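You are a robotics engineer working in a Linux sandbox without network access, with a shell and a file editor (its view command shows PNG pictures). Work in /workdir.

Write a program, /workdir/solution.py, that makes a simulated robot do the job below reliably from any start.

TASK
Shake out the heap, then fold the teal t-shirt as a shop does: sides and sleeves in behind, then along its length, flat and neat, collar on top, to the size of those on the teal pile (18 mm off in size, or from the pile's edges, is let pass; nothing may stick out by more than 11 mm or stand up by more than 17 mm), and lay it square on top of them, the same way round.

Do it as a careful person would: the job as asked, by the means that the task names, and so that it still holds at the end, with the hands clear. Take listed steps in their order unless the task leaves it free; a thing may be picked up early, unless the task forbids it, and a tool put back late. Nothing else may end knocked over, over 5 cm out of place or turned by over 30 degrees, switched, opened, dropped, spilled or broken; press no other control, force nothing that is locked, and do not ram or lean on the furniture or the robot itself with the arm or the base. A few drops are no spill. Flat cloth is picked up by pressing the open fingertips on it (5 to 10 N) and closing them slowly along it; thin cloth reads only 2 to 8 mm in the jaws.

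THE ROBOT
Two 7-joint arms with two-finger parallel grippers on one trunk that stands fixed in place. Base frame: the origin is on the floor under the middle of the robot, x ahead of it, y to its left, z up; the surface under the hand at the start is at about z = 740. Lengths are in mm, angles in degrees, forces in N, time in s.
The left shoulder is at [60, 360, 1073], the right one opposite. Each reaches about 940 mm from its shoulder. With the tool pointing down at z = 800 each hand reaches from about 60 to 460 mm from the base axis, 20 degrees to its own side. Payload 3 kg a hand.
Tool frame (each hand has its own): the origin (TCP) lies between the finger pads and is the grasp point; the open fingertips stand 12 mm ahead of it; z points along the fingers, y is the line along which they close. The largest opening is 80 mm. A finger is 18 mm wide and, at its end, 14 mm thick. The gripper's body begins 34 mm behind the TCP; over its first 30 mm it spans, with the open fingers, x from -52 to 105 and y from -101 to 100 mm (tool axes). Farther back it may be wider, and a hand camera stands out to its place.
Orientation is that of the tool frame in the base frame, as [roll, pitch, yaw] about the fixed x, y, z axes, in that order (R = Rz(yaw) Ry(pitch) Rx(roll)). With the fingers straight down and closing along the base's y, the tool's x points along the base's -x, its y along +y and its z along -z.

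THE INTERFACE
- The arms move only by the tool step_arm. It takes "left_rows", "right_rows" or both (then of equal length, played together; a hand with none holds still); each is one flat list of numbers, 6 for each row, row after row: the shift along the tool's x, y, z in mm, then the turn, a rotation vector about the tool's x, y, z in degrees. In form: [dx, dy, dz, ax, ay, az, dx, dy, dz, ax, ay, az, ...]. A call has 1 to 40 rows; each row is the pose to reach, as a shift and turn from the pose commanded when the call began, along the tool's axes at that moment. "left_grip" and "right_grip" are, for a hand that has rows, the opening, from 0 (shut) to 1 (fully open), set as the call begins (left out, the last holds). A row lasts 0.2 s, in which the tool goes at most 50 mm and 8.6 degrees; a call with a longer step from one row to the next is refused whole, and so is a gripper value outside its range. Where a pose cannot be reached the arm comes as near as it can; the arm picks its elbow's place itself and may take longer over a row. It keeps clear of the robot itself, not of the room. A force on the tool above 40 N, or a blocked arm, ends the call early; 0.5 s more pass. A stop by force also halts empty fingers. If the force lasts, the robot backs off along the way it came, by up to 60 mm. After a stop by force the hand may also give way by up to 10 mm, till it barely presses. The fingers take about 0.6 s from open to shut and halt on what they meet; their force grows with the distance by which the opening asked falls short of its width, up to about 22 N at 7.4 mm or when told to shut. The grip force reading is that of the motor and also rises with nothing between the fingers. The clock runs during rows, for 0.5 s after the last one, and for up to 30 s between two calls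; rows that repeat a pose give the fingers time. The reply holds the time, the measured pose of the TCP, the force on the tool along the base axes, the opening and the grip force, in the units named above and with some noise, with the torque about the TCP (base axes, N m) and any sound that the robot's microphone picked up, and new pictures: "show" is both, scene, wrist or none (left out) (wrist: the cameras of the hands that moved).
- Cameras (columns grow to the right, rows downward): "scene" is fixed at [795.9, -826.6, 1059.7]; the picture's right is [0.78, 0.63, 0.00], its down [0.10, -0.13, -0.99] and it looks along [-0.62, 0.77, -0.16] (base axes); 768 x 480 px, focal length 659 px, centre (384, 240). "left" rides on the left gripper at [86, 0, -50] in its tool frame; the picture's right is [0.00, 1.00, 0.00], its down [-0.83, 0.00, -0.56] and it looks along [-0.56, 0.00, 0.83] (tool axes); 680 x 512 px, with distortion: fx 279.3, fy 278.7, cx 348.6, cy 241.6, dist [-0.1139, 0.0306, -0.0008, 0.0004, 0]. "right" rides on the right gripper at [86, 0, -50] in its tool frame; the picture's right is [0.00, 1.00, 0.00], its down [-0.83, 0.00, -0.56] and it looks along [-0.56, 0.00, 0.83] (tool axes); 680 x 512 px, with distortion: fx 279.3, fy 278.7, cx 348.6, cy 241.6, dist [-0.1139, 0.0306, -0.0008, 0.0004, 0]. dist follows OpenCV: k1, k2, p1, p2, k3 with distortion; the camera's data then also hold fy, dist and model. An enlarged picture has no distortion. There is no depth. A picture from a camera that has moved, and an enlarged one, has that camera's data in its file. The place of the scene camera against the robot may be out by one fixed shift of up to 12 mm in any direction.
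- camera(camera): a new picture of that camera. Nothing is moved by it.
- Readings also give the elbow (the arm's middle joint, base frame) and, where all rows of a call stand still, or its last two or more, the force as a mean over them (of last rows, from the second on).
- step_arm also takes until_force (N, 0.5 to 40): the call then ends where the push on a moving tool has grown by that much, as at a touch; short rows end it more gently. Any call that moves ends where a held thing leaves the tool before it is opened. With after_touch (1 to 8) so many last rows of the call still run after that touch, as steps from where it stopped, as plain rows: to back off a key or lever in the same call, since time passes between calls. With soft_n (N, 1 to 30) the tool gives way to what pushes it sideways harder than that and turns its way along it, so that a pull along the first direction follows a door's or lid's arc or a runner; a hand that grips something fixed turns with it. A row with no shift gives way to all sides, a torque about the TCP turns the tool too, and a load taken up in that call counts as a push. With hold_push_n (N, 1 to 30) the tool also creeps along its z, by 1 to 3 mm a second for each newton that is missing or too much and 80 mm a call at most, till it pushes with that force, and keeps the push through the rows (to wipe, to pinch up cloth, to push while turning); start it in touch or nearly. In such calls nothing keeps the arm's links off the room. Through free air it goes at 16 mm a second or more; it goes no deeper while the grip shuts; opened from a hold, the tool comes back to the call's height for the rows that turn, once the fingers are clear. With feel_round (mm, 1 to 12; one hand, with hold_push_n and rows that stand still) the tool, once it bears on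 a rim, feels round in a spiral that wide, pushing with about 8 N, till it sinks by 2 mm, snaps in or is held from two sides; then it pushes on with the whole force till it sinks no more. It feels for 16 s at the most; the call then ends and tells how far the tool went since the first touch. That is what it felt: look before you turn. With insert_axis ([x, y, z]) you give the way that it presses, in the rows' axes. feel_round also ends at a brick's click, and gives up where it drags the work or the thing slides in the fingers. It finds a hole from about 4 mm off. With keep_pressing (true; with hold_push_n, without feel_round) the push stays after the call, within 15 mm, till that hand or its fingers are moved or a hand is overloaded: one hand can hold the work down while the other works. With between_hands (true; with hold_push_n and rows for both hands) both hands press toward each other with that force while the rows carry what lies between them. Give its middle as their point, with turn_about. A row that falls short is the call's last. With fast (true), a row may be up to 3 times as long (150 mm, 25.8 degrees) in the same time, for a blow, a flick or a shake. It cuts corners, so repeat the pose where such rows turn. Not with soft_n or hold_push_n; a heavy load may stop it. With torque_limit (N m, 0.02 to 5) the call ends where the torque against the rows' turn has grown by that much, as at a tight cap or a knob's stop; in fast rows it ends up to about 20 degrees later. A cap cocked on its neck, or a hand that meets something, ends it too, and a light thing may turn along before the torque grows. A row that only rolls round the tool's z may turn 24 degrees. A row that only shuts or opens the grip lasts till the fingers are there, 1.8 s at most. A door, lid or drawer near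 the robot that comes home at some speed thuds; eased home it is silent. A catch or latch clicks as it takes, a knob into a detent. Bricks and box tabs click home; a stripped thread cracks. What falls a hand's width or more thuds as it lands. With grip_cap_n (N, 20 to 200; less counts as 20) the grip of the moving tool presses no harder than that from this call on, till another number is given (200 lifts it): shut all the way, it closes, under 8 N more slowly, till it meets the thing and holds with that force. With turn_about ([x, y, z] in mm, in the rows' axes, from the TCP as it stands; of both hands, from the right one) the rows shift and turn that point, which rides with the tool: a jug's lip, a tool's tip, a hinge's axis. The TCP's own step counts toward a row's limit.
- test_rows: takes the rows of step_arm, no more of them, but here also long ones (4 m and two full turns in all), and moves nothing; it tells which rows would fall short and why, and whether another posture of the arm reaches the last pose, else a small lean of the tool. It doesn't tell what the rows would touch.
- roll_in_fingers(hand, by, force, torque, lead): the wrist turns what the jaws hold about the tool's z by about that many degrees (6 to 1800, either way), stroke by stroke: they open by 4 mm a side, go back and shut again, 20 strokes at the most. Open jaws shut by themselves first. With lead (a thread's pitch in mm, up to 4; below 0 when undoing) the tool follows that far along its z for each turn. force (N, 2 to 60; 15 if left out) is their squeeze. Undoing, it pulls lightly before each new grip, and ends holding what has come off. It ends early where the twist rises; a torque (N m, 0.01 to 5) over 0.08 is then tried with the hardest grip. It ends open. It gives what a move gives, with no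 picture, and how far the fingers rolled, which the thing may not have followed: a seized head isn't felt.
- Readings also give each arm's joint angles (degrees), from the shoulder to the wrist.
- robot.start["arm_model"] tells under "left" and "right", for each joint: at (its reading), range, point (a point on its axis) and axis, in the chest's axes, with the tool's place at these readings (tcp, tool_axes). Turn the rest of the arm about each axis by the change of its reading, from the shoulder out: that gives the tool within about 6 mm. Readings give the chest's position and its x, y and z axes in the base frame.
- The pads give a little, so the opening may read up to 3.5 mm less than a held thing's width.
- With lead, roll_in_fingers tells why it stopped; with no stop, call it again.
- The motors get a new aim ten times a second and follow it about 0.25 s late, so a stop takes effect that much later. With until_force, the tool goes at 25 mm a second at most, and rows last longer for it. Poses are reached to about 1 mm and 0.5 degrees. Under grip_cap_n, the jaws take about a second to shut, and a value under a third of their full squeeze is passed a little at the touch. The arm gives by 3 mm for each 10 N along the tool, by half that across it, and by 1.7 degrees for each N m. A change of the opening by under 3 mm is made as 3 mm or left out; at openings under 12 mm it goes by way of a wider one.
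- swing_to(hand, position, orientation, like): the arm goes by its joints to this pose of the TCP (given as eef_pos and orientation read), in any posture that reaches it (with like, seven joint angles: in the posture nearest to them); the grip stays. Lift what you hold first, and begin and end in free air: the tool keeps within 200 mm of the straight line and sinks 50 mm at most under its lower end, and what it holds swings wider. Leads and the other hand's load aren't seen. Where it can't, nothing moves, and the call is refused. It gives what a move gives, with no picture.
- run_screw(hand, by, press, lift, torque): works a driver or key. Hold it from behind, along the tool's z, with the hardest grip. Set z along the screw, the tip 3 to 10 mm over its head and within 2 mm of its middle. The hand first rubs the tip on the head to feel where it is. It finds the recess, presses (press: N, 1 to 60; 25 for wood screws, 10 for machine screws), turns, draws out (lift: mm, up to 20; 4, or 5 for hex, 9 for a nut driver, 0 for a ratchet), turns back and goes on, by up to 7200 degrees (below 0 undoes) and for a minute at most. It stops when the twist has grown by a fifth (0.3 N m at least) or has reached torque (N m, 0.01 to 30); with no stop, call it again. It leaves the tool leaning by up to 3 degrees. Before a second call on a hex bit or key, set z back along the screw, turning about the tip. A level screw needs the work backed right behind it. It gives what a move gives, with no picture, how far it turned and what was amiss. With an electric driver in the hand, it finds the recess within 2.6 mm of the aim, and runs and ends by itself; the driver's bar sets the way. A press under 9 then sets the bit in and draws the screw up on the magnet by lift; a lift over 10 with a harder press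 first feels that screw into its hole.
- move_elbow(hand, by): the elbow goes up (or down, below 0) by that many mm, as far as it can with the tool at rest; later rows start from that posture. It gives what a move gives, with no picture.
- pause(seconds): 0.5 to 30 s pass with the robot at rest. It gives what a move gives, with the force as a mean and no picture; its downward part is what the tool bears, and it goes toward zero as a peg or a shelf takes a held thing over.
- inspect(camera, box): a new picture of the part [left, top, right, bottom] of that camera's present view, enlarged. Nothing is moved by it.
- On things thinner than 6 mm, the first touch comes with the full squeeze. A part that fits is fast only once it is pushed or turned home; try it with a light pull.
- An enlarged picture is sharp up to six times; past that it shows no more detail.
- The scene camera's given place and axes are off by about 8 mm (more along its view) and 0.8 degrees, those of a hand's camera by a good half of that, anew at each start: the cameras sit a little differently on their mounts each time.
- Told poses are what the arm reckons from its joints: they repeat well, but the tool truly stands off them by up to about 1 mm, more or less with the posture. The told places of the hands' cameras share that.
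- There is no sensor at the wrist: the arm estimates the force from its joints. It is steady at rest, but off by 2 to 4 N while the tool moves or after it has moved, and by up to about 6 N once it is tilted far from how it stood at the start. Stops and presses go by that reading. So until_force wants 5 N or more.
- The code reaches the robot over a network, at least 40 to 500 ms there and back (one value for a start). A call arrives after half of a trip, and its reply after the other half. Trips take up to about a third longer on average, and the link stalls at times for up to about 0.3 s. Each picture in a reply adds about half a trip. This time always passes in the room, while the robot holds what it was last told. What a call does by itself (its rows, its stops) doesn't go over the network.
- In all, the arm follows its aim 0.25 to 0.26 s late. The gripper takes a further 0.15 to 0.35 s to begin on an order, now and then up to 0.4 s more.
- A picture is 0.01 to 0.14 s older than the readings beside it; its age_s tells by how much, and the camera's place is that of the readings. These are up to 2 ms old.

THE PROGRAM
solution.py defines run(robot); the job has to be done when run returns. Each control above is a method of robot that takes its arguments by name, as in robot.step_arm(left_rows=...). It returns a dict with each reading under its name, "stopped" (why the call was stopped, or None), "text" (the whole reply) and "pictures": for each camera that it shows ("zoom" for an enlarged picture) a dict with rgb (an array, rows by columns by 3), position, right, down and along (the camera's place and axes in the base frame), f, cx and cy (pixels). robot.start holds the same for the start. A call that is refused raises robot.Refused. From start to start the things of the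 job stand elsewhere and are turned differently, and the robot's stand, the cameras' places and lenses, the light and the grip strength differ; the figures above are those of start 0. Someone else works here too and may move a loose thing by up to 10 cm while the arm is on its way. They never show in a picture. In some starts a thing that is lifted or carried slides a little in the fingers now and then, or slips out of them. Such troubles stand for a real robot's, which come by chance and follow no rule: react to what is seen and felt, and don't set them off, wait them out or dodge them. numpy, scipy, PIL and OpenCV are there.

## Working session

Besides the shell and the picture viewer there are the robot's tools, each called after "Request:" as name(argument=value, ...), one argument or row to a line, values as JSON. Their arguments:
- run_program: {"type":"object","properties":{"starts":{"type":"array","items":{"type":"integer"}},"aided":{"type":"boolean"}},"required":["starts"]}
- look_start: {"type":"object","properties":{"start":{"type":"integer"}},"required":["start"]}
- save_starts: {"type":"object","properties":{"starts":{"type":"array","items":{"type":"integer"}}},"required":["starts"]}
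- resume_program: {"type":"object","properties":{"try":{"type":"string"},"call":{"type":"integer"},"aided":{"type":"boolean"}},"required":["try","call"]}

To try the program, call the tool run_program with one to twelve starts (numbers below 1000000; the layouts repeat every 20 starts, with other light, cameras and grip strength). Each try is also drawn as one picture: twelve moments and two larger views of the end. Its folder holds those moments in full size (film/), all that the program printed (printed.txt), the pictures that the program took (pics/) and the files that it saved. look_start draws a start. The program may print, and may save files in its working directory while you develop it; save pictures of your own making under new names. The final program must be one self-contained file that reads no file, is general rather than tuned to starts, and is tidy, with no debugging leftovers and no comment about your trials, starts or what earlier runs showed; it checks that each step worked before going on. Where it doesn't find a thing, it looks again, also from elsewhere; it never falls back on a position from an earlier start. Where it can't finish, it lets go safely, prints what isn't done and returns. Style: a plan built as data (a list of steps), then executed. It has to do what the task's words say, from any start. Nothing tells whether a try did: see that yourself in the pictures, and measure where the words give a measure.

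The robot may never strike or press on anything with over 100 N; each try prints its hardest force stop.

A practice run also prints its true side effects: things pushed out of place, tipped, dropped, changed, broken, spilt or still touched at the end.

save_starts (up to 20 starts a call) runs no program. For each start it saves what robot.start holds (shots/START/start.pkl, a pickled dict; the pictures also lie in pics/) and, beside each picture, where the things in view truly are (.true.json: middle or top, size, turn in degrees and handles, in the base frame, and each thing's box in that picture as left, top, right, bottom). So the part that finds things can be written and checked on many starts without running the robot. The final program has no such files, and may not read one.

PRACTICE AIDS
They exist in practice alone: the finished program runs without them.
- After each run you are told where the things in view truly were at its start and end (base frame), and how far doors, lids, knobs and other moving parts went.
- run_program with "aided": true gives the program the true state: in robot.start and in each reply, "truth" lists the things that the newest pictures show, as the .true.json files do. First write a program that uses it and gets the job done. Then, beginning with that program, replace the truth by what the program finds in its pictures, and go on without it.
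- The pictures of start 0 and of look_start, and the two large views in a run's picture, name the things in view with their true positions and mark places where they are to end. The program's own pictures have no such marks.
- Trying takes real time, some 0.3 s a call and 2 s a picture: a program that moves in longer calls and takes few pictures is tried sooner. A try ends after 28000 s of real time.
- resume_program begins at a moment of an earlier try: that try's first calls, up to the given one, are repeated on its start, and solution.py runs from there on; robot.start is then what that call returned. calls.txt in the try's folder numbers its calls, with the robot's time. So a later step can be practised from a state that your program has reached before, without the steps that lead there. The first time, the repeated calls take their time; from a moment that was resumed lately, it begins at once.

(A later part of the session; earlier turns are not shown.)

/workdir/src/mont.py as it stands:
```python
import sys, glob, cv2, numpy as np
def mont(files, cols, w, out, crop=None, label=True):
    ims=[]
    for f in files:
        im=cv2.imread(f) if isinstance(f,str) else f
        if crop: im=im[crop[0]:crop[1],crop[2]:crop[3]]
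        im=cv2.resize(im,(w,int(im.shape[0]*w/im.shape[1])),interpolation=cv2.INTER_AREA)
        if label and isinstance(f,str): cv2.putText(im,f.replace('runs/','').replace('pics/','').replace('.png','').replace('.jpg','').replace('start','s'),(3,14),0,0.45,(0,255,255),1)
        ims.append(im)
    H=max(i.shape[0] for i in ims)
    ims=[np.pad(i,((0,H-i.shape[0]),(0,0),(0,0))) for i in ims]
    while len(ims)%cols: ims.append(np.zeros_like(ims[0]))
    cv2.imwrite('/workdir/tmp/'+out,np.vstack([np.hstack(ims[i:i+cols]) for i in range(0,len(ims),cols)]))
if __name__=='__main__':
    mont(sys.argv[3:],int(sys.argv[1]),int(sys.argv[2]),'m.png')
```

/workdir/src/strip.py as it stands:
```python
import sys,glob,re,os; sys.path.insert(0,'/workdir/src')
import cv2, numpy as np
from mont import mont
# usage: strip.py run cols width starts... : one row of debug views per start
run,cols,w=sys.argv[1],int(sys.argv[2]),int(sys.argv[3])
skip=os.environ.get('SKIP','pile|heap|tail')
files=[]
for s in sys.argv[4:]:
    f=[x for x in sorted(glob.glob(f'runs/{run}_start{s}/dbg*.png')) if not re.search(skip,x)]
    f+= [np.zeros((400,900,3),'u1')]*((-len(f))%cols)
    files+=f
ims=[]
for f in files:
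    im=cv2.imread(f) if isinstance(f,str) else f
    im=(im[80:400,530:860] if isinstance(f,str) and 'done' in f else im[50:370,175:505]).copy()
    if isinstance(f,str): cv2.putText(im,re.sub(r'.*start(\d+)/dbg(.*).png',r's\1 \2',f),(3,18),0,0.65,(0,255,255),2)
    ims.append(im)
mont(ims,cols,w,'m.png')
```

View /workdir/tmp/m.png

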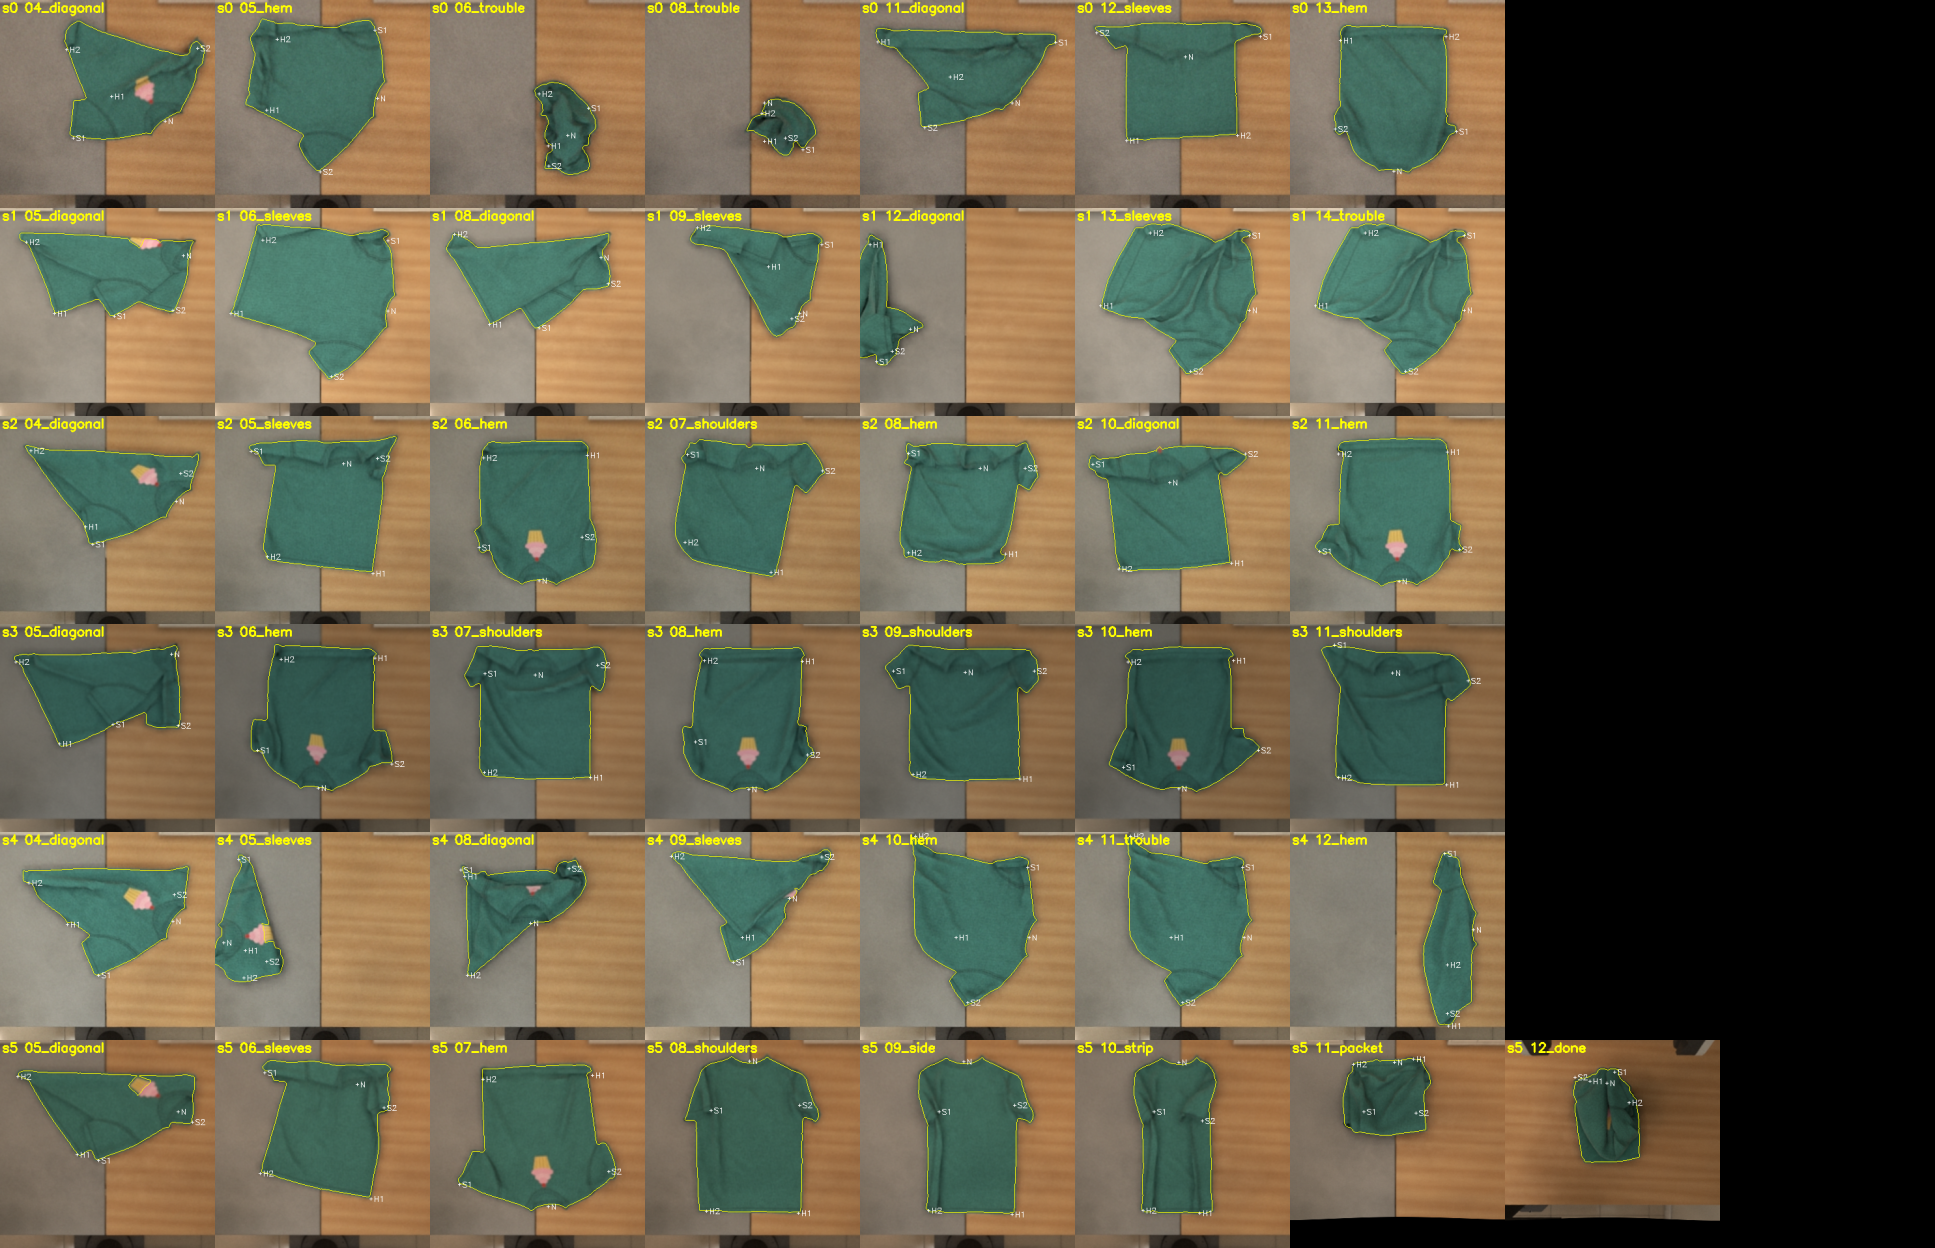

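```bash
cd /workdir; python3 src/strip.py 009 9 215 6 7 8 9 10 11; for s in 0 1 2 3 4 5 8 10; do echo "== $s"; grep -B1 -A3 -E "stop=.*(40 N|above|blocked)" runs/009_start$s/log.txt | grep -v "^   T" | cut -c1-250 | head -14; done
```

```text
== 0
STATE trouble area 21920.0 hem 0.0 None None print False
#73 hover t=231.6 wall=1957 stop=stopped in row 12 (right hand): the force on the tool passed its limit at 40 N (the readings are from after the stop); the commanded pose is now the measured one
   r p=[461.5, -122.5, 926.4] err=165.7/14.0 F=[0.4, 2.2, -2.9] w=48.1 q=[36, 0, -6, 142, 3, 40, 96] stops so far: 1, the hardest at 40 N stopped in row 12 (right hand): the force on the tool passed its limit at 40 N (the readings are from after the 
#74 touch t=234.1 wall=2029 stop=stopped in row 6 (right hand): the force on the tool passed its limit at 59 N (the readings are from after the stop); the commanded pose is now the measured one
== 1
#45 shut t=127.7 wall=850 stop=stopped in row 1 (left hand): the force on the tool passed its limit at 40 N (the readings are from after the stop); the commanded pose is now the measured one
   l p=[763.3, 277.0, 752.5] err=0.6/0.2 F=[-0.9, 0.7, 0.0] w=3.4 q=[6, 54, 1, 85, -1, 41, -107]
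   r p=[535.0, 8.8, 755.1] err=2.0/0.3 F=[0.2, 0.4, 2.4] w=17.8 q=[30, 40, 7, 113, -10, 28, 63] stops so far: 1, the hardest at 40 N stopped in row 1 (left hand): the force on the tool passed its limit at 40 N (the readings are from after the stop); 
--
#95 shut t=280.8 wall=2012 stop=stopped in row 1 (right hand): the force on the tool passed its limit at 40 N (the readings are from after the stop); the commanded pose is now the measured one
   r p=[498.5, -87.4, 752.6] err=1.8/0.3 F=[1.2, 0.1, 0.9] w=10.0 q=[38, 31, -5, 131, 8, 17, -59] stops so far: 2, the hardest at 40 N stopped in row 1 (right hand): the force on the tool passed its limit at 40 N (the readings are from after the stop
#96 lift t=283.6 wall=2031 stop=None
== 2
#39 shut t=105.0 wall=661 stop=stopped in row 1 (right hand): the force on the tool passed its limit at 40 N (the readings are from after the stop); the commanded pose is now the measured one
   l p=[471.7, 64.7, 755.0] err=1.3/0.4 F=[-0.8, -0.7, 1.5] w=5.1 q=[24, 30, 9, 133, -17, 17, 20]
   r p=[721.8, -248.1, 752.8] err=1.6/0.1 F=[-0.4, 0.7, 0.7] w=9.9 q=[-5, 50, 16, 95, -20, 38, -116] stops so far: 1, the hardest at 40 N stopped in row 1 (right hand): the force on the tool passed its limit at 40 N (the readings are from after the s
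== 3
#45 shut t=123.0 wall=817 stop=stopped in row 1 (left hand): the force on the tool passed its limit at 40 N (the readings are from after the stop); the commanded pose is now the measured one
   l p=[744.9, 292.3, 752.2] err=1.5/0.0 F=[-3.8, -1.0, 0.7] w=3.2 q=[0, 51, 6, 91, -8, 39, -100]
   r p=[487.3, 156.0, 755.7] err=1.1/0.3 F=[-0.6, 0.9, 3.0] w=18.1 q=[31, 51, 21, 95, -26, 39, 87] stops so far: 1, the hardest at 40 N stopped in row 1 (left hand): the force on the tool passed its limit at 40 N (the readings are from after the stop
== 4
#40 shut t=109.0 wall=656 stop=stopped in row 1 (right hand): the force on the tool passed its limit at 40 N (the readings are from after the stop); the commanded pose is now the measured one
   l p=[423.3, 49.8, 756.4] err=0.6/0.2 F=[0.6, -0.4, 1.5] w=27.6 q=[70, 31, -23, 137, 39, 18, -6]
   r p=[731.3, -217.0, 751.8] err=1.7/0.0 F=[0.0, -0.1, -0.3] w=27.1 q=[-7, 54, 22, 90, -27, 41, -105] stops so far: 1, the hardest at 40 N stopped in row 1 (right hand): the force on the tool passed its limit at 40 N (the readings are from after the
--
#102 shut t=294.3 wall=1966 stop=stopped in row 1 (left hand): the force on the tool passed its limit at 40 N (the readings are from after the stop); the commanded pose is now the measured one
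   l p=[822.3, 178.5, 752.9] err=1.2/0.2 F=[-1.2, 2.5, 0.6] w=25.2 q=[11, 72, 4, 50, -5, 58, 35]
   r p=[753.5, -154.4, 754.2] err=2.0/0.1 F=[-1.3, -0.4, 1.0] w=19.2 q=[16, 56, 1, 79, -1, 44, -108] stops so far: 2, the hardest at 40 N stopped in row 1 (left hand): the force on the tool passed its limit at 40 N (the readings are from after the st
--
#124 shut t=360.3 wall=2331 stop=stopped in row 1 (right hand): the force on the tool passed its limit at 40 N (the readings are from after the stop); the commanded pose is now the measured one
   r p=[497.4, -54.0, 751.9] err=1.1/0.1 F=[-0.1, 0.0, 1.1] w=10.3 q=[37, 33, -1, 128, 2, 20, 84] stops so far: 3, the hardest at 40 N stopped in row 1 (right hand): the force on the tool passed its limit at 40 N (the readings are from after the stop
#125 lift t=364.1 wall=2349 stop=None
== 5
#93 touch t=258.0 wall=1601 stop=stopped in row 3 (left hand): the force on the tool passed its limit at 40 N (the readings are from after the stop); the commanded pose is now the measured one
   l p=[329.7, 131.2, 757.2] err=0.7/0.4 F=[2.6, 0.3, -1.6] w=31.7 q=[70, 23, -28, 163, -19, -11, -26]
   r p=[327.3, -58.9, 757.4] err=0.8/0.3 F=[-0.7, 0.9, 2.3] w=32.4 q=[48, 23, -8, 148, -68, 4, 17] stops so far: 1, the hardest at 40 N stopped in row 3 (left hand): the force on the tool passed its limit at 40 N (the readings are from after the stop
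== 8
#39 shut t=113.2 wall=702 stop=stopped in row 1 (right hand): the force on the tool passed its limit at 40 N (the readings are from after the stop); the commanded pose is now the measured one
   l p=[443.5, 83.1, 754.6] err=1.9/0.2 F=[0.1, 0.2, 1.8] w=9.7 q=[20, 28, 11, 139, -23, 14, 30]
   r p=[765.0, -250.4, 752.4] err=1.1/0.1 F=[-0.1, 0.5, 0.5] w=4.2 q=[-27, 70, 49, 79, -58, 57, -85] stops so far: 1, the hardest at 40 N stopped in row 1 (right hand): the force on the tool passed its limit at 40 N (the readings are from after the s
== 10
#39 shut t=108.3 wall=670 stop=stopped in row 1 (right hand): the force on the tool passed its limit at 40 N (the readings are from after the stop); the commanded pose is now the measured one
   l p=[425.8, 115.4, 756.4] err=0.9/0.1 F=[-1.1, 0.2, 3.4] w=37.8 q=[33, 24, 1, 146, -2, 10, -1]
   r p=[718.3, -247.7, 752.2] err=1.2/0.2 F=[0.3, -0.5, 0.9] w=25.0 q=[16, 48, -7, 96, 8, 36, -150] stops so far: 1, the hardest at 40 N stopped in row 1 (right hand): the force on the tool passed its limit at 40 N (the readings are from after the st
```

View /workdir/tmp/m.png

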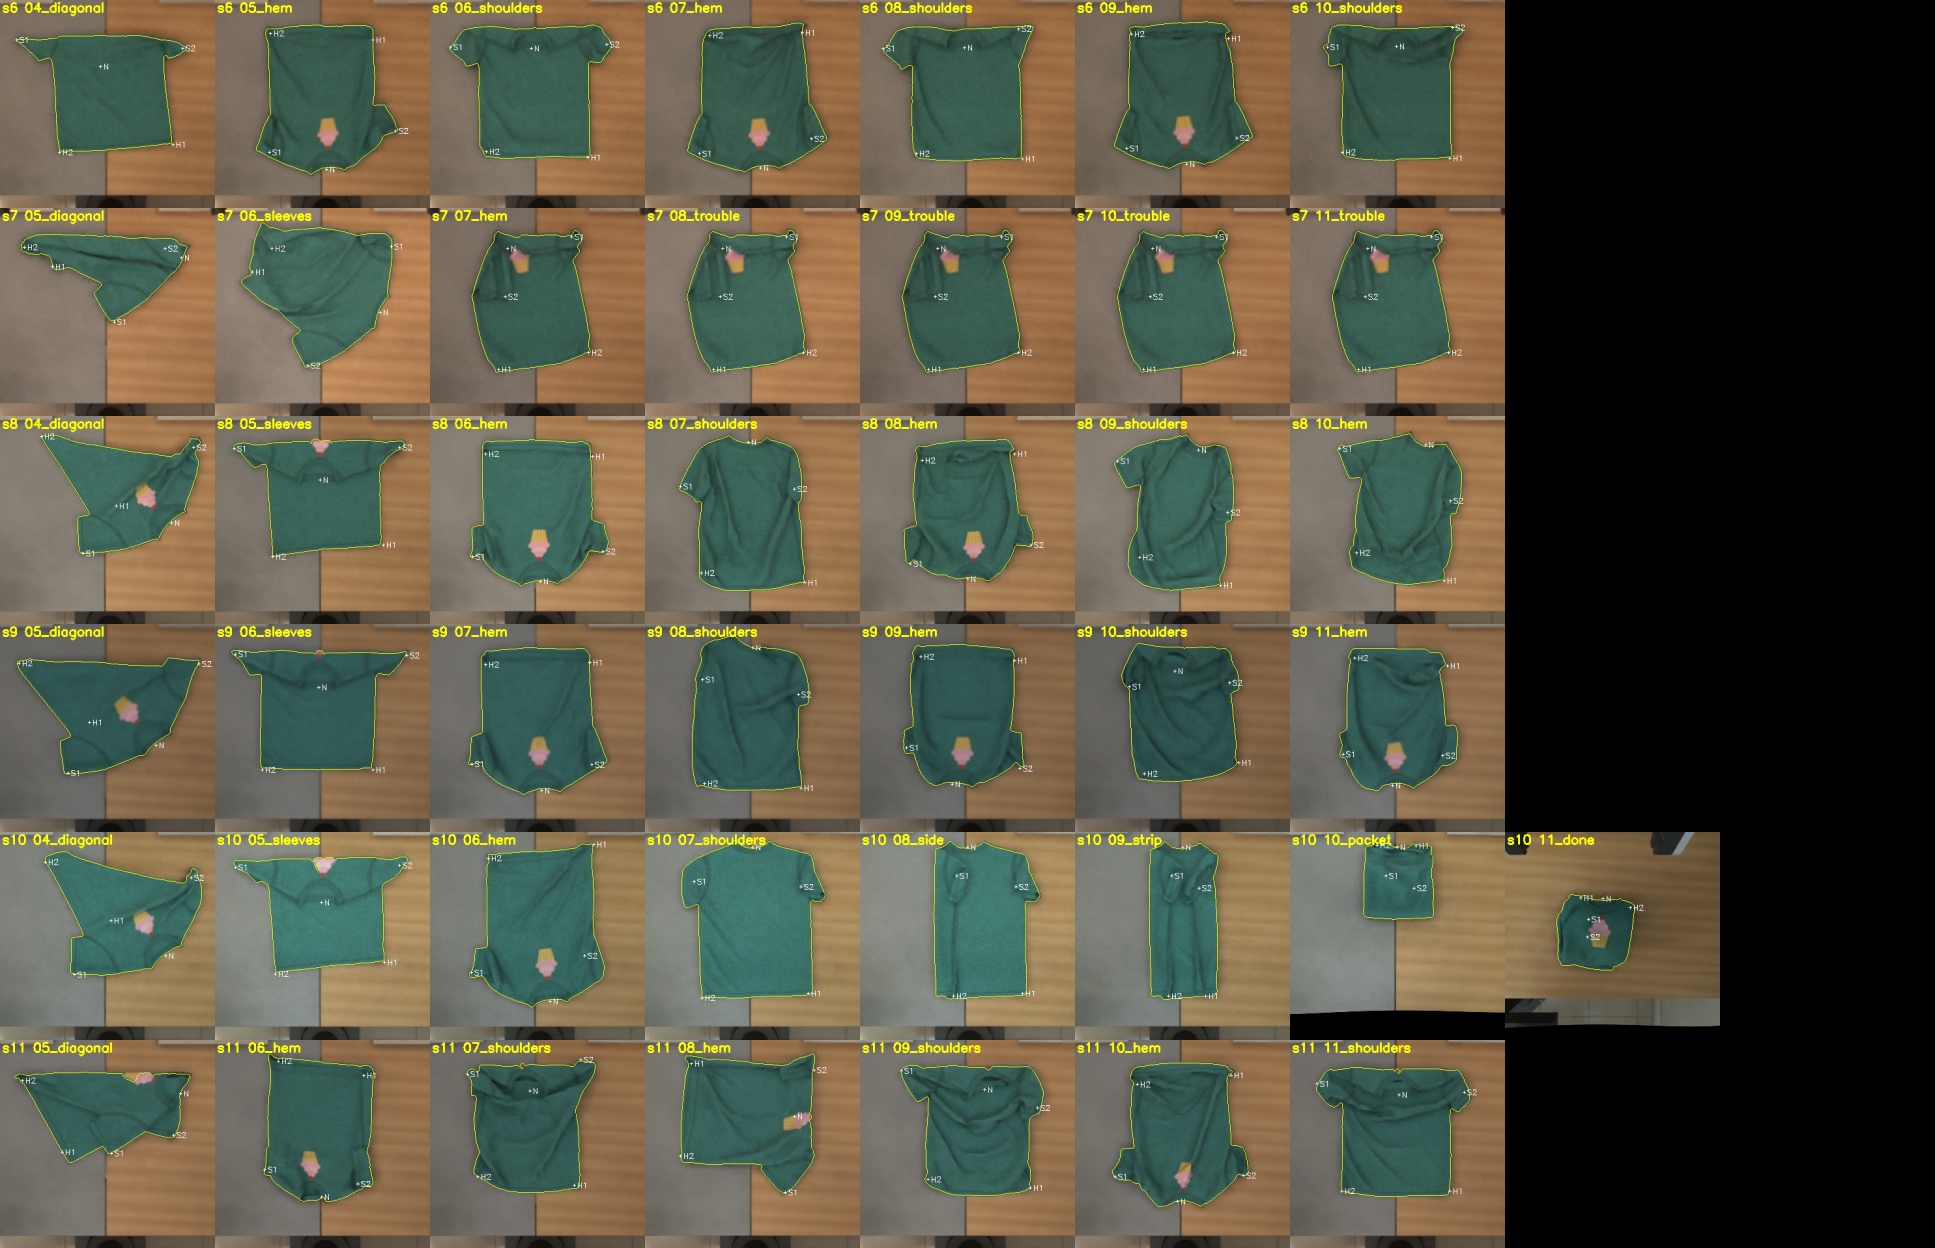

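```bash
cd /workdir; ls runs/009_start10/pics/*.png | tail -32 | xargs -n1 basename | tr '\n' ' '; head -1 runs/009_start10/log.txt; awk '/^#53 /,0' runs/009_start10/log.txt | sed 's/ q=.*//; s/wall=[0-9]* //; s/stop=None//; s/err=[^ ]* //' | cut -c1-330 | tr '\n' ' ' | sed 's/#/\n#/g; s/  */ /g' | cut -c1-520
```

```text
048_right.png 063_right.png 077_right.png 091_right.png 096_left.png 096_right.png 097_left.png 097_right.png 101_right.png 105_left.png 105_right.png 106_left.png 106_right.png 110_right.png 115_left.png 115_right.png 116_left.png 116_right.png 121_right.png 126_left.png 126_right.png 127_left.png 127_right.png 127_scene.png 128_left.png 128_right.png 129_left.png 129_right.png 130_left.png 130_right.png 132_right.png 133_zoom.png layout 10 1

#53 ease t=147.7 l p=[430.5, 184.8, 1290.0] F=[-0.8, -3.4, 0.5] w=2.3 r p=[430.1, -134.0, 1290.3] F=[-0.2, 0.8, -0.5] w=3.9 T [[413, -149, 1287], [424, 191, 1288], [409, 176, 888], [515, -141, 925], [456, -10, 832]] 0.12 1300.0 
#54 shake t=150.6 l p=[433.4, 185.8, 1287.9] F=[0.0, -1.9, 1.7] w=2.3 r p=[433.2, -134.7, 1288.9] F=[1.3, 1.9, -2.2] w=3.9 T [[417, -150, 1285], [427, 192, 1286], [416, 200, 886], [507, -137, 913], [475, -8, 833]] 0.14 1298.0 
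#55 lay t=156.0 l p=[748.4, 182.4, 764.9] F=[-0.6, -1.7, 2.8] w=2.3 r p=[748.4, -132.2, 764.7] F=[0.6, 2.0, 0.1] w=3.9 T [[732, -147, 762], [742, 189, 763], [415, 224, 741], [470, -125, 741], [330, -18, 744]] 0.81 775.0 
#56 release t=159.1 l p=[748.6, 183.3, 833.5] F=[0.9, -0.3, 1.4] w=47.6 r p=[748.5, -133.5, 833.4] F=[1.0, -1.1, -0.1] w=48.4 T [[812, -151, 756], [771, 171, 761], [417, 224, 741], [470, -125, 741], [330, -18, 743]] 0.86 769.0 
#57 look hem t=163.0 r p=[469.0, 24.0, 1329.3] F=[0.3, -0.7, 0.1] w=80.0 l p=[439.5, 460.0, 1079.7] F=[0.9, -0.1, 1.0] w=79.6 T [[812, -151, 755], [771, 171, 761], [417, 224, 741], [470, -125, 741], [330, -18, 743]] 0.86 769.0 truth {'name': 'teal t-shirt', 'centre': [544.0, 4.0, 746.0], 'corners': [[401.0, 225.0, 749.0], [388.0, -169.0, 745.0], [815.0, -149.0, 745.0], [777.0, 169.0, 753.0]], 'top_z': 769.0, 'own_corners': [[812.0, -151.0, 755.0], [771.0, 171.0, 761.0], [417.0, 224.0, 741.0], [470.0, -125.0, 741.0]
#59 hover t=167.1 l p=[365.5, 136.2, 763.7] F=[-1.4, -1.0, 2.0] w=31.6 r p=[401.0, -161.3, 764.4] F=[0.3, -0.9, 0.4] w=32.0 T [[812, -151, 755], [771, 171, 761], [417, 225, 741], [470, -125, 741], [330, -18, 743]] 0.86 765.0 
#60 touch t=168.6 l p=[365.6, 137.5, 756.5] F=[0.5, -1.0, 3.4] w=31.6 r p=[401.9, -161.6, 756.2] F=[-1.1, -1.3, 6.2] w=32.0 T [[812, -151, 755], [771, 172, 761], [417, 225, 741], [470, -125, 741], [330, -18, 743]] 0.86 765.0 
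#61 shut t=170.2 l p=[380.9, 137.8, 755.1] F=[-0.3, -0.1, 5.9] w=3.1 r p=[416.9, -160.7, 756.3] F=[-2.2, -0.6, 9.0] w=3.9 T [[811, -152, 755], [771, 172, 761], [418, 227, 741], [472, -126, 741], [346, -15, 742]] 0.83 765.0 
#62 lift t=173.4 l p=[429.3, 155.6, 1240.0] F=[0.7, -1.6, 2.1] w=2.7 r p=[431.4, -106.3, 1239.6] F=[0.3, -0.8, 0.4] w=3.5 T [[504, -117, 821], [481, 169, 810], [476, 216, 1151], [385, -95, 1157], [408, 28, 1155]] 0.16 1241.0 
#63 taut t=176.3 stop=stopped in row 11 (right hand): the force on the tool changed by as much as was asked; the commanded pose now lies on the row's line, as far along as the tool got l p=[430.0, 198.0, 1239.8] F=[-0.9, -4.8, 0.8] w=2.7 r p=[430.6, -148.8, 1239.4] F=[-0.1, 3.5, -0.9] w=3.5 T [[487, -134, 820], [481, 165, 814], [475, 256, 1148], [386, -136, 1155], [402, 28, 1216]] 0.14 1245.0 span 332.8 
#64 ease t=177.1 l p=[430.0, 192.1, 1240.6] F=[0.3, -1.3, 0.9] w=2.7 r p=[430.7, -141.9, 1240.2] F=[1.0, 0.7, -0.9] w=3.5 T [[487, -138, 819], [473, 171, 809], [476, 254, 1151], [385, -128, 1158], [401, 29, 1215]] 0.14 1245.0 
#65 shake t=180.0 l p=[429.0, 192.2, 1241.4] F=[-1.7, -1.3, 2.2] w=2.7 r p=[429.7, -141.9, 1242.1] F=[-0.2, 0.2, 0.6] w=3.5 T [[461, -154, 817], [465, 175, 809], [491, 193, 1151], [402, -131, 1150], [400, 29, 1219]] 0.18 1248.0 
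#66 lay t=185.3 l p=[751.0, 189.2, 763.7] F=[0.4, -0.6, 2.9] w=3.1 r p=[749.8, -141.4, 763.0] F=[0.1, 0.8, 1.0] w=3.5 T [[354, -151, 747], [337, 175, 746], [696, 202, 741], [677, -130, 765], [722, 29, 765]] 0.84 793.0 
#67 release t=187.9 l p=[786.3, 190.9, 831.2] F=[0.6, -0.5, 1.4] w=28.1 r p=[785.3, -142.7, 831.4] F=[0.9, -1.0, -0.5] w=27.7 T [[354, -150, 747], [340, 175, 746], [699, 201, 741], [683, -128, 761], [804, 20, 742]] 0.92 767.0 
#68 look shoulders t=191.8 r p=[469.3, 25.1, 1328.5] F=[1.0, -1.0, 0.5] w=79.6 l p=[440.2, 460.0, 1079.3] F=[0.1, -0.8, 1.9] w=80.0 T [[354, -150, 747], [340, 175, 746], [699, 201, 741], [683, -128, 761], [804, 20, 742]] 0.92 767.0 truth {'name': 'teal t-shirt', 'centre': [596.0, 13.0, 744.0], 'corners': [[340.0, 175.0, 746.0], [348.0, -160.0, 753.0], [774.0, -155.0, 746.0], [737.0, 226.0, 742.0]], 'top_z': 767.0, 'own_corners': [[354.0, -150.0, 747.0], [340.0, 175.0, 746.0], [699.0, 201.0, 741.0], [683.0, -128.0, 
#70 hover t=195.8 l p=[714.4, 224.9, 764.4] F=[-0.2, 0.6, 1.8] w=32.0 r p=[361.3, 163.9, 763.1] F=[-0.3, 0.5, -0.1] w=31.6 T [[354, -150, 747], [340, 175, 747], [698, 201, 741], [683, -128, 761], [804, 20, 742]] 0.92 767.0 
#71 touch t=197.2 l p=[714.4, 224.6, 757.0] F=[0.7, 1.3, 2.7] w=32.0 r p=[360.2, 165.4, 754.5] F=[1.4, -2.5, 6.8] w=32.0 T [[354, -150, 747], [340, 177, 746], [697, 201, 741], [683, -128, 761], [804, 20, 742]] 0.92 767.0 
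#72 shut t=198.7 l p=[715.0, 208.7, 757.0] F=[1.3, 0.3, 6.2] w=2.7 r p=[360.6, 150.5, 754.8] F=[0.5, 2.0, 5.9] w=2.3 T [[353, -148, 746], [343, 150, 755], [696, 196, 741], [683, -128, 761], [803, 22, 742]] 0.9 767.0 
#73 fold up t=200.6 l p=[716.5, 125.7, 825.6] F=[-0.5, 0.5, 1.2] w=2.7 r p=[362.2, 115.3, 784.2] F=[1.0, -0.5, -0.4] w=2.3 T [[353, -148, 746], [345, 115, 784], [707, 136, 787], [683, -128, 761], [803, 22, 742]] 0.79 822.0 
#74 fold down t=202.6 l p=[720.0, 42.2, 765.0] F=[-0.6, -0.5, 3.2] w=2.7 r p=[361.9, 82.5, 763.4] F=[0.5, -1.5, 0.8] w=2.3 T [[353, -148, 746], [344, 82, 763], [720, 66, 751], [683, -128, 761], [804, 21, 742]] 0.74 771.0 
#75 release t=205.3 l p=[720.3, 17.9, 834.0] F=[0.3, 0.2, 0.8] w=23.8 r p=[362.1, 56.7, 833.1] F=[1.6, 0.0, 0.5] w=24.6 T [[353, -148, 746], [347, 64, 768], [716, 54, 756], [683, -128, 761], [804, 21, 742]] 0.74 780.0 
#76 look side t=209.6 r p=[470.9, 24.5, 1329.2] F=[1.7, -1.0, 0.7] w=79.6 l p=[439.3, 460.3, 1079.1] F=[1.0, -0.1, 2.3] w=80.0 T [[353, -148, 746], [347, 64, 768], [716, 54, 756], [683, -128, 761], [804, 21, 742]] 0.74 780.0 truth {'name': 'teal t-shirt', 'centre': [596.0, -11.0, 746.0], 'corners': [[343.0, 118.0, 745.0], [346.0, -156.0, 752.0], [774.0, -155.0, 747.0], [797.0, 112.0, 750.0]], 'top_z': 780.0, 'own_corners': [[353.0, -148.0, 746.0], [347.0, 64.0, 768.0], [716.0, 54.0, 756.0], [683.0, -128.0, 761.0]],
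#78 hover t=214.1 r p=[639.0, -181.0, 763.5] F=[1.6, -0.4, 0.4] w=32.0 l p=[367.8, -149.4, 765.5] F=[1.0, -0.3, 2.0] w=32.4 T [[353, -148, 746], [347, 64, 768], [716, 54, 756], [683, -128, 761], [804, 21, 742]] 0.74 780.0 
#79 touch t=215.6 r p=[640.1, -179.2, 755.0] F=[0.0, -0.9, 5.1] w=32.0 l p=[368.3, -148.4, 757.2] F=[0.7, -1.9, 2.5] w=32.4 T [[353, -148, 745], [347, 64, 768], [716, 54, 756], [682, -128, 761], [804, 21, 742]] 0.74 779.0 
#80 shut t=217.7 r p=[639.4, -163.7, 755.1] F=[-0.7, -0.8, 3.8] w=4.7 l p=[368.5, -132.7, 756.3] F=[1.0, -1.1, 4.6] w=2.7 T [[351, -140, 745], [346, 63, 767], [716, 54, 756], [683, -120, 760], [804, 21, 742]] 0.71 779.0 
#81 fold up t=219.6 r p=[636.8, -88.9, 817.3] F=[-1.0, -1.2, -0.9] w=4.7 l p=[366.9, -95.8, 789.2] F=[2.1, -2.4, 1.5] w=2.7 T [[350, -104, 775], [346, 63, 767], [716, 54, 756], [683, -65, 770], [804, 21, 742]] 0.6 822.0 
#82 fold down t=221.6 r p=[635.4, -13.3, 763.0] F=[0.8, -1.0, -0.2] w=4.7 l p=[366.1, -58.8, 764.1] F=[0.2, 1.5, 2.3] w=2.7 T [[349, -68, 752], [346, 63, 767], [716, 54, 756], [678, -30, 745], [804, 21, 742]] 0.54 790.0 
#83 release t=224.6 r p=[634.3, 11.6, 832.8] F=[1.4, 0.3, 0.1] w=24.6 l p=[365.6, -33.1, 833.5] F=[-0.5, 1.7, 1.5] w=23.8 T [[347, -50, 754], [346, 63, 767], [716, 54, 756], [678, -30, 745], [804, 21, 742]] 0.54 786.0 
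#84 look strip t=228.0 r p=[469.8, 25.4, 1329.6] F=[0.6, -0.7, 0.7] w=80.0 l p=[441.3, 460.2, 1079.1] F=[1.8, -1.0, 2.7] w=80.0 T [[347, -50, 754], [346, 63, 767], [716, 54, 756], [678, -30, 745], [804, 21, 742]] 0.54 786.0 truth {'name': 'teal t-shirt', 'centre': [594.0, 14.0, 748.0], 'corners': [[343.0, 117.0, 745.0], [341.0, -81.0, 745.0], [787.0, -85.0, 747.0], [797.0, 112.0, 750.0]], 'top_z': 786.0, 'own_corners': [[347.0, -50.0, 754.0], [346.0, 63.0, 767.0], [716.0, 54.0, 756.0], [678.0, -30.0, 745.0]], 'lies
#86 hover t=232.2 l p=[360.6, 97.9, 764.3] F=[0.5, -0.2, 0.5] w=36.3 r p=[359.1, -65.9, 764.2] F=[2.1, -0.3, 0.5] w=36.3 T [[347, -48, 755], [347, 66, 767], [716, 54, 756], [678, -30, 745], [804, 21, 742]] 0.54 786.0 
#87 touch t=233.7 l p=[361.6, 97.9, 756.2] F=[2.1, -0.3, 5.5] w=36.3 r p=[359.3, -65.5, 757.2] F=[0.3, -1.4, 4.8] w=36.3 T [[348, -49, 754], [349, 78, 767], [716, 54, 756], [678, -30, 745], [804, 21, 742]] 0.54 786.0 
#88 shut t=235.4 l p=[379.3, 97.5, 756.2] F=[-0.1, -0.1, 4.7] w=3.5 r p=[376.0, -64.7, 757.4] F=[-1.6, -1.4, 6.3] w=8.2 T [[369, -49, 769], [369, 79, 756], [715, 55, 756], [678, -31, 745], [804, 22, 742]] 0.52 785.0 
#89 fold up t=239.6 l p=[570.9, 99.4, 918.4] F=[-0.1, -0.5, 1.2] w=3.5 r p=[573.7, -63.7, 922.3] F=[0.8, -0.7, -1.8] w=5.5 T [[577, -41, 935], [564, 77, 917], [715, 54, 756], [678, -31, 745], [804, 22, 742]] 0.32 935.0 
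#90 fold down t=243.9 l p=[763.4, 101.0, 775.3] F=[-0.5, -1.5, 1.2] w=3.1 r p=[769.4, -60.6, 775.1] F=[1.2, -0.9, 1.3] w=5.5 T [[774, -39, 786], [757, 78, 774], [717, 55, 754], [678, -31, 745], [804, 22, 742]] 0.27 787.0 
#91 release t=251.5 l p=[788.8, 102.1, 844.8] F=[-0.6, 0.4, 1.7] w=24.2 r p=[794.5, -60.1, 843.9] F=[0.5, -0.1, -0.3] w=24.2 T [[808, -37, 758], [809, 83, 769], [716, 55, 755], [678, -30, 745], [804, 22, 742]] 0.27 789.0 
#92 look packet t=255.1 r p=[601.0, 25.2, 1149.9] F=[0.2, -0.6, -1.1] w=79.6 l p=[439.8, 459.3, 1080.4] F=[0.5, 0.0, 0.8] w=80.0 T [[808, -37, 758], [809, 83, 769], [716, 55, 755], [678, -30, 745], [804, 22, 742]] 0.27 789.0 untwist left [44.9, -46.0, -51.0, 142.7, -35.7, 74.2, -14.2] truth {'name': 'teal t-shirt', 'centre': [691.0, 15.0, 753.0], 'corners': [[587.0, 115.0, 749.0], [584.0, -88.0, 755.0], [800.0, -84.0, 768.0], [797.0, 113.0, 748.0]], 'top_z': 789.0, 'own_corners': [[808.0, -37.0, 758.0], [809.0, 83.
#95 hover t=264.4 r p=[700.7, -71.2, 772.1] F=[0.2, -0.6, -0.2] w=39.8 T [[808, -37, 758], [809, 83, 769], [716, 55, 755], [678, -30, 745], [804, 22, 742]] 0.27 789.0 
#96 touch t=265.8 r p=[701.5, -69.7, 760.9] F=[0.2, -1.3, 3.9] w=39.8 T [[808, -37, 758], [809, 83, 769], [716, 55, 755], [678, -30, 744], [804, 22, 742]] 0.27 789.0 
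#97 shut t=267.5 r p=[702.2, -51.6, 761.3] F=[1.1, -2.6, 5.2] w=5.9 T [[811, -27, 758], [809, 87, 768], [716, 56, 755], [678, -22, 744], [805, 27, 742]] 0.25 792.0 
#98 raise t=274.0 r p=[701.7, 78.7, 1059.0] F=[0.9, -0.1, -0.5] w=5.9 l p=[430.1, 329.8, 1000.9] F=[-0.6, 2.4, 6.5] w=80.0 T [[797, 99, 996], [794, 114, 808], [735, 135, 741], [684, 75, 983], [804, 62, 942]] 0.11 1078.0 
#99 carry t=281.5 r p=[462.1, -750.1, 1059.9] F=[0.2, -1.9, -0.7] w=5.9 l p=[449.1, -129.5, 950.2] F=[-1.4, 1.7, 5.9] w=80.0 T [[557, -740, 995], [566, -725, 811], [518, -617, 792], [445, -748, 983], [560, -782, 942]] 0.16 1078.0 
#100 lay t=284.6 r p=[478.8, -636.1, 905.1] F=[0.6, -0.8, -1.2] w=5.9 l p=[448.6, -129.9, 950.2] F=[-2.9, 1.5, 5.0] w=80.0 T [[570, -638, 835], [557, -749, 775], [517, -619, 793], [459, -676, 839], [571, -699, 796]] 0.17 923.0 
#101 lay t=287.1 r p=[493.6, -553.2, 807.8] F=[-0.4, -1.6, 3.8] w=5.9 l p=[448.5, -129.8, 950.1] F=[-1.9, 2.4, 5.3] w=80.0 T [[581, -603, 783], [557, -746, 779], [521, -615, 783], [470, -615, 811], [583, -666, 783]] 0.24 854.0 
#102 release t=289.7 r p=[500.2, -509.3, 896.0] F=[1.1, -2.0, 0.1] w=28.1 l p=[448.7, -130.2, 950.0] F=[-2.6, 0.8, 6.4] w=80.0 T [[588, -593, 783], [557, -743, 780], [521, -615, 783], [468, -611, 811], [585, -659, 783]] 0.26 837.0 
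#103 final look t=291.9 r p=[531.1, -622.8, 1120.8] F=[-0.5, -0.8, 0.2] w=80.0 T [[588, -593, 783], [557, -743, 780], [521, -615, 783], [468, -611, 811], [585, -659, 783]] 0.26 837.0 truth {'name': 'teal t-shirt', 'centre': [475.0, -636.0, 797.0], 'corners': [[386.0, -726.0, 791.0], [571.0, -757.0, 779.0], [568.0, -545.0, 818.0], [385.0, -536.0, 815.0]], 'top_z': 837.0, 'own_corners': [[588.0, -593.0, 783.0], [557.0, -743.0, 780.0], [521.0, -615.0, 783.0], [468.0, -611.0, 811.0]], 'lies_open': 0.26, 'neck 
```

View /workdir/runs/009_start10/film.png

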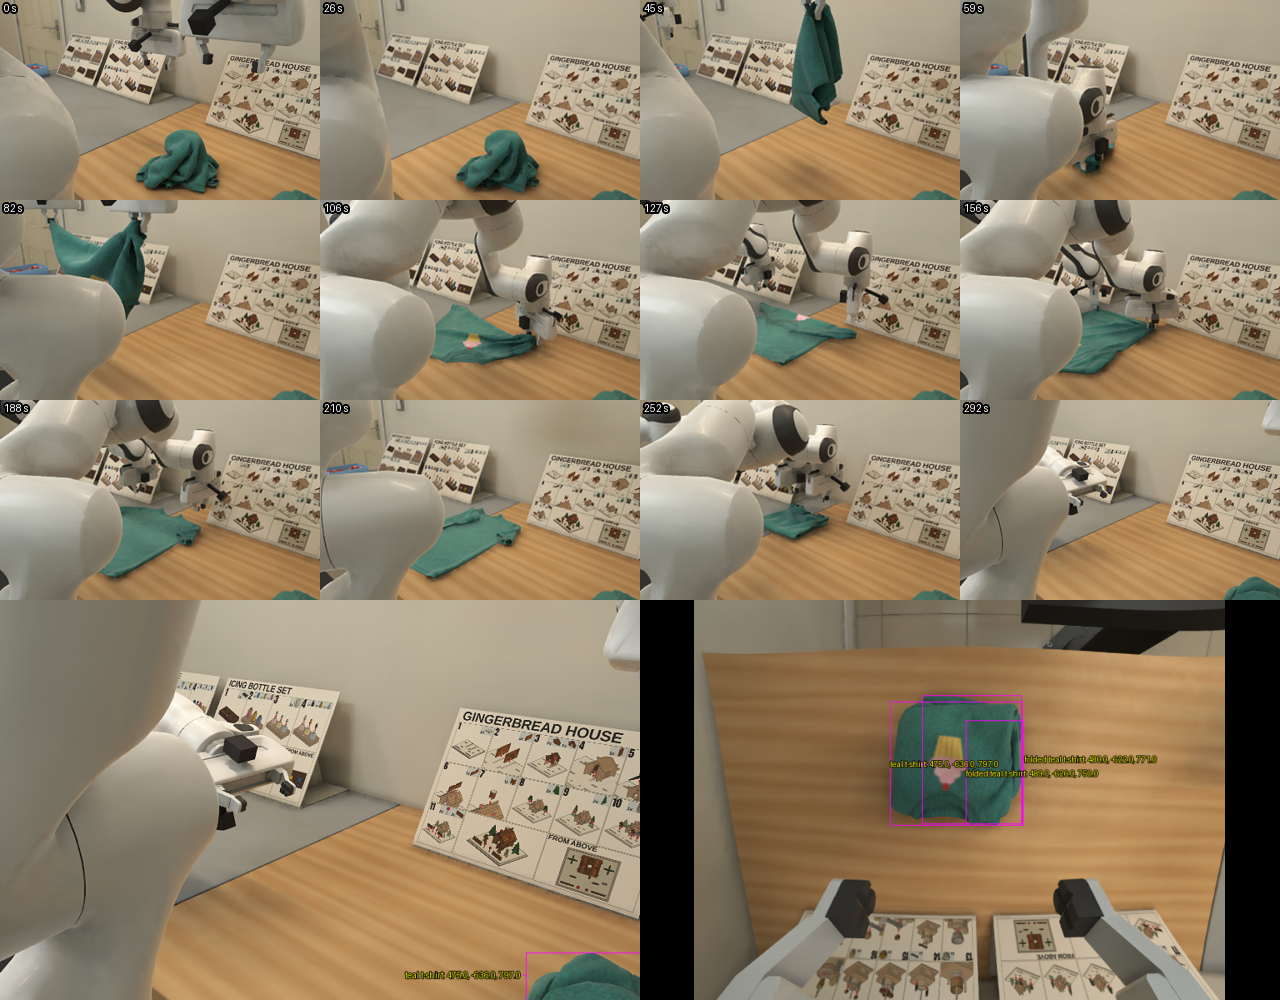

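```bash
cd /workdir/runs/009_start10/pics; python3 /workdir/src/mont.py 4 480 096_left.png 096_right.png 097_left.png 097_right.png 106_left.png 106_right.png 115_left.png 116_left.png 116_right.png 121_right.png 126_left.png 127_left.png 128_left.png 129_left.png 130_left.png 133_zoom.png
```

```text
(no output)
```

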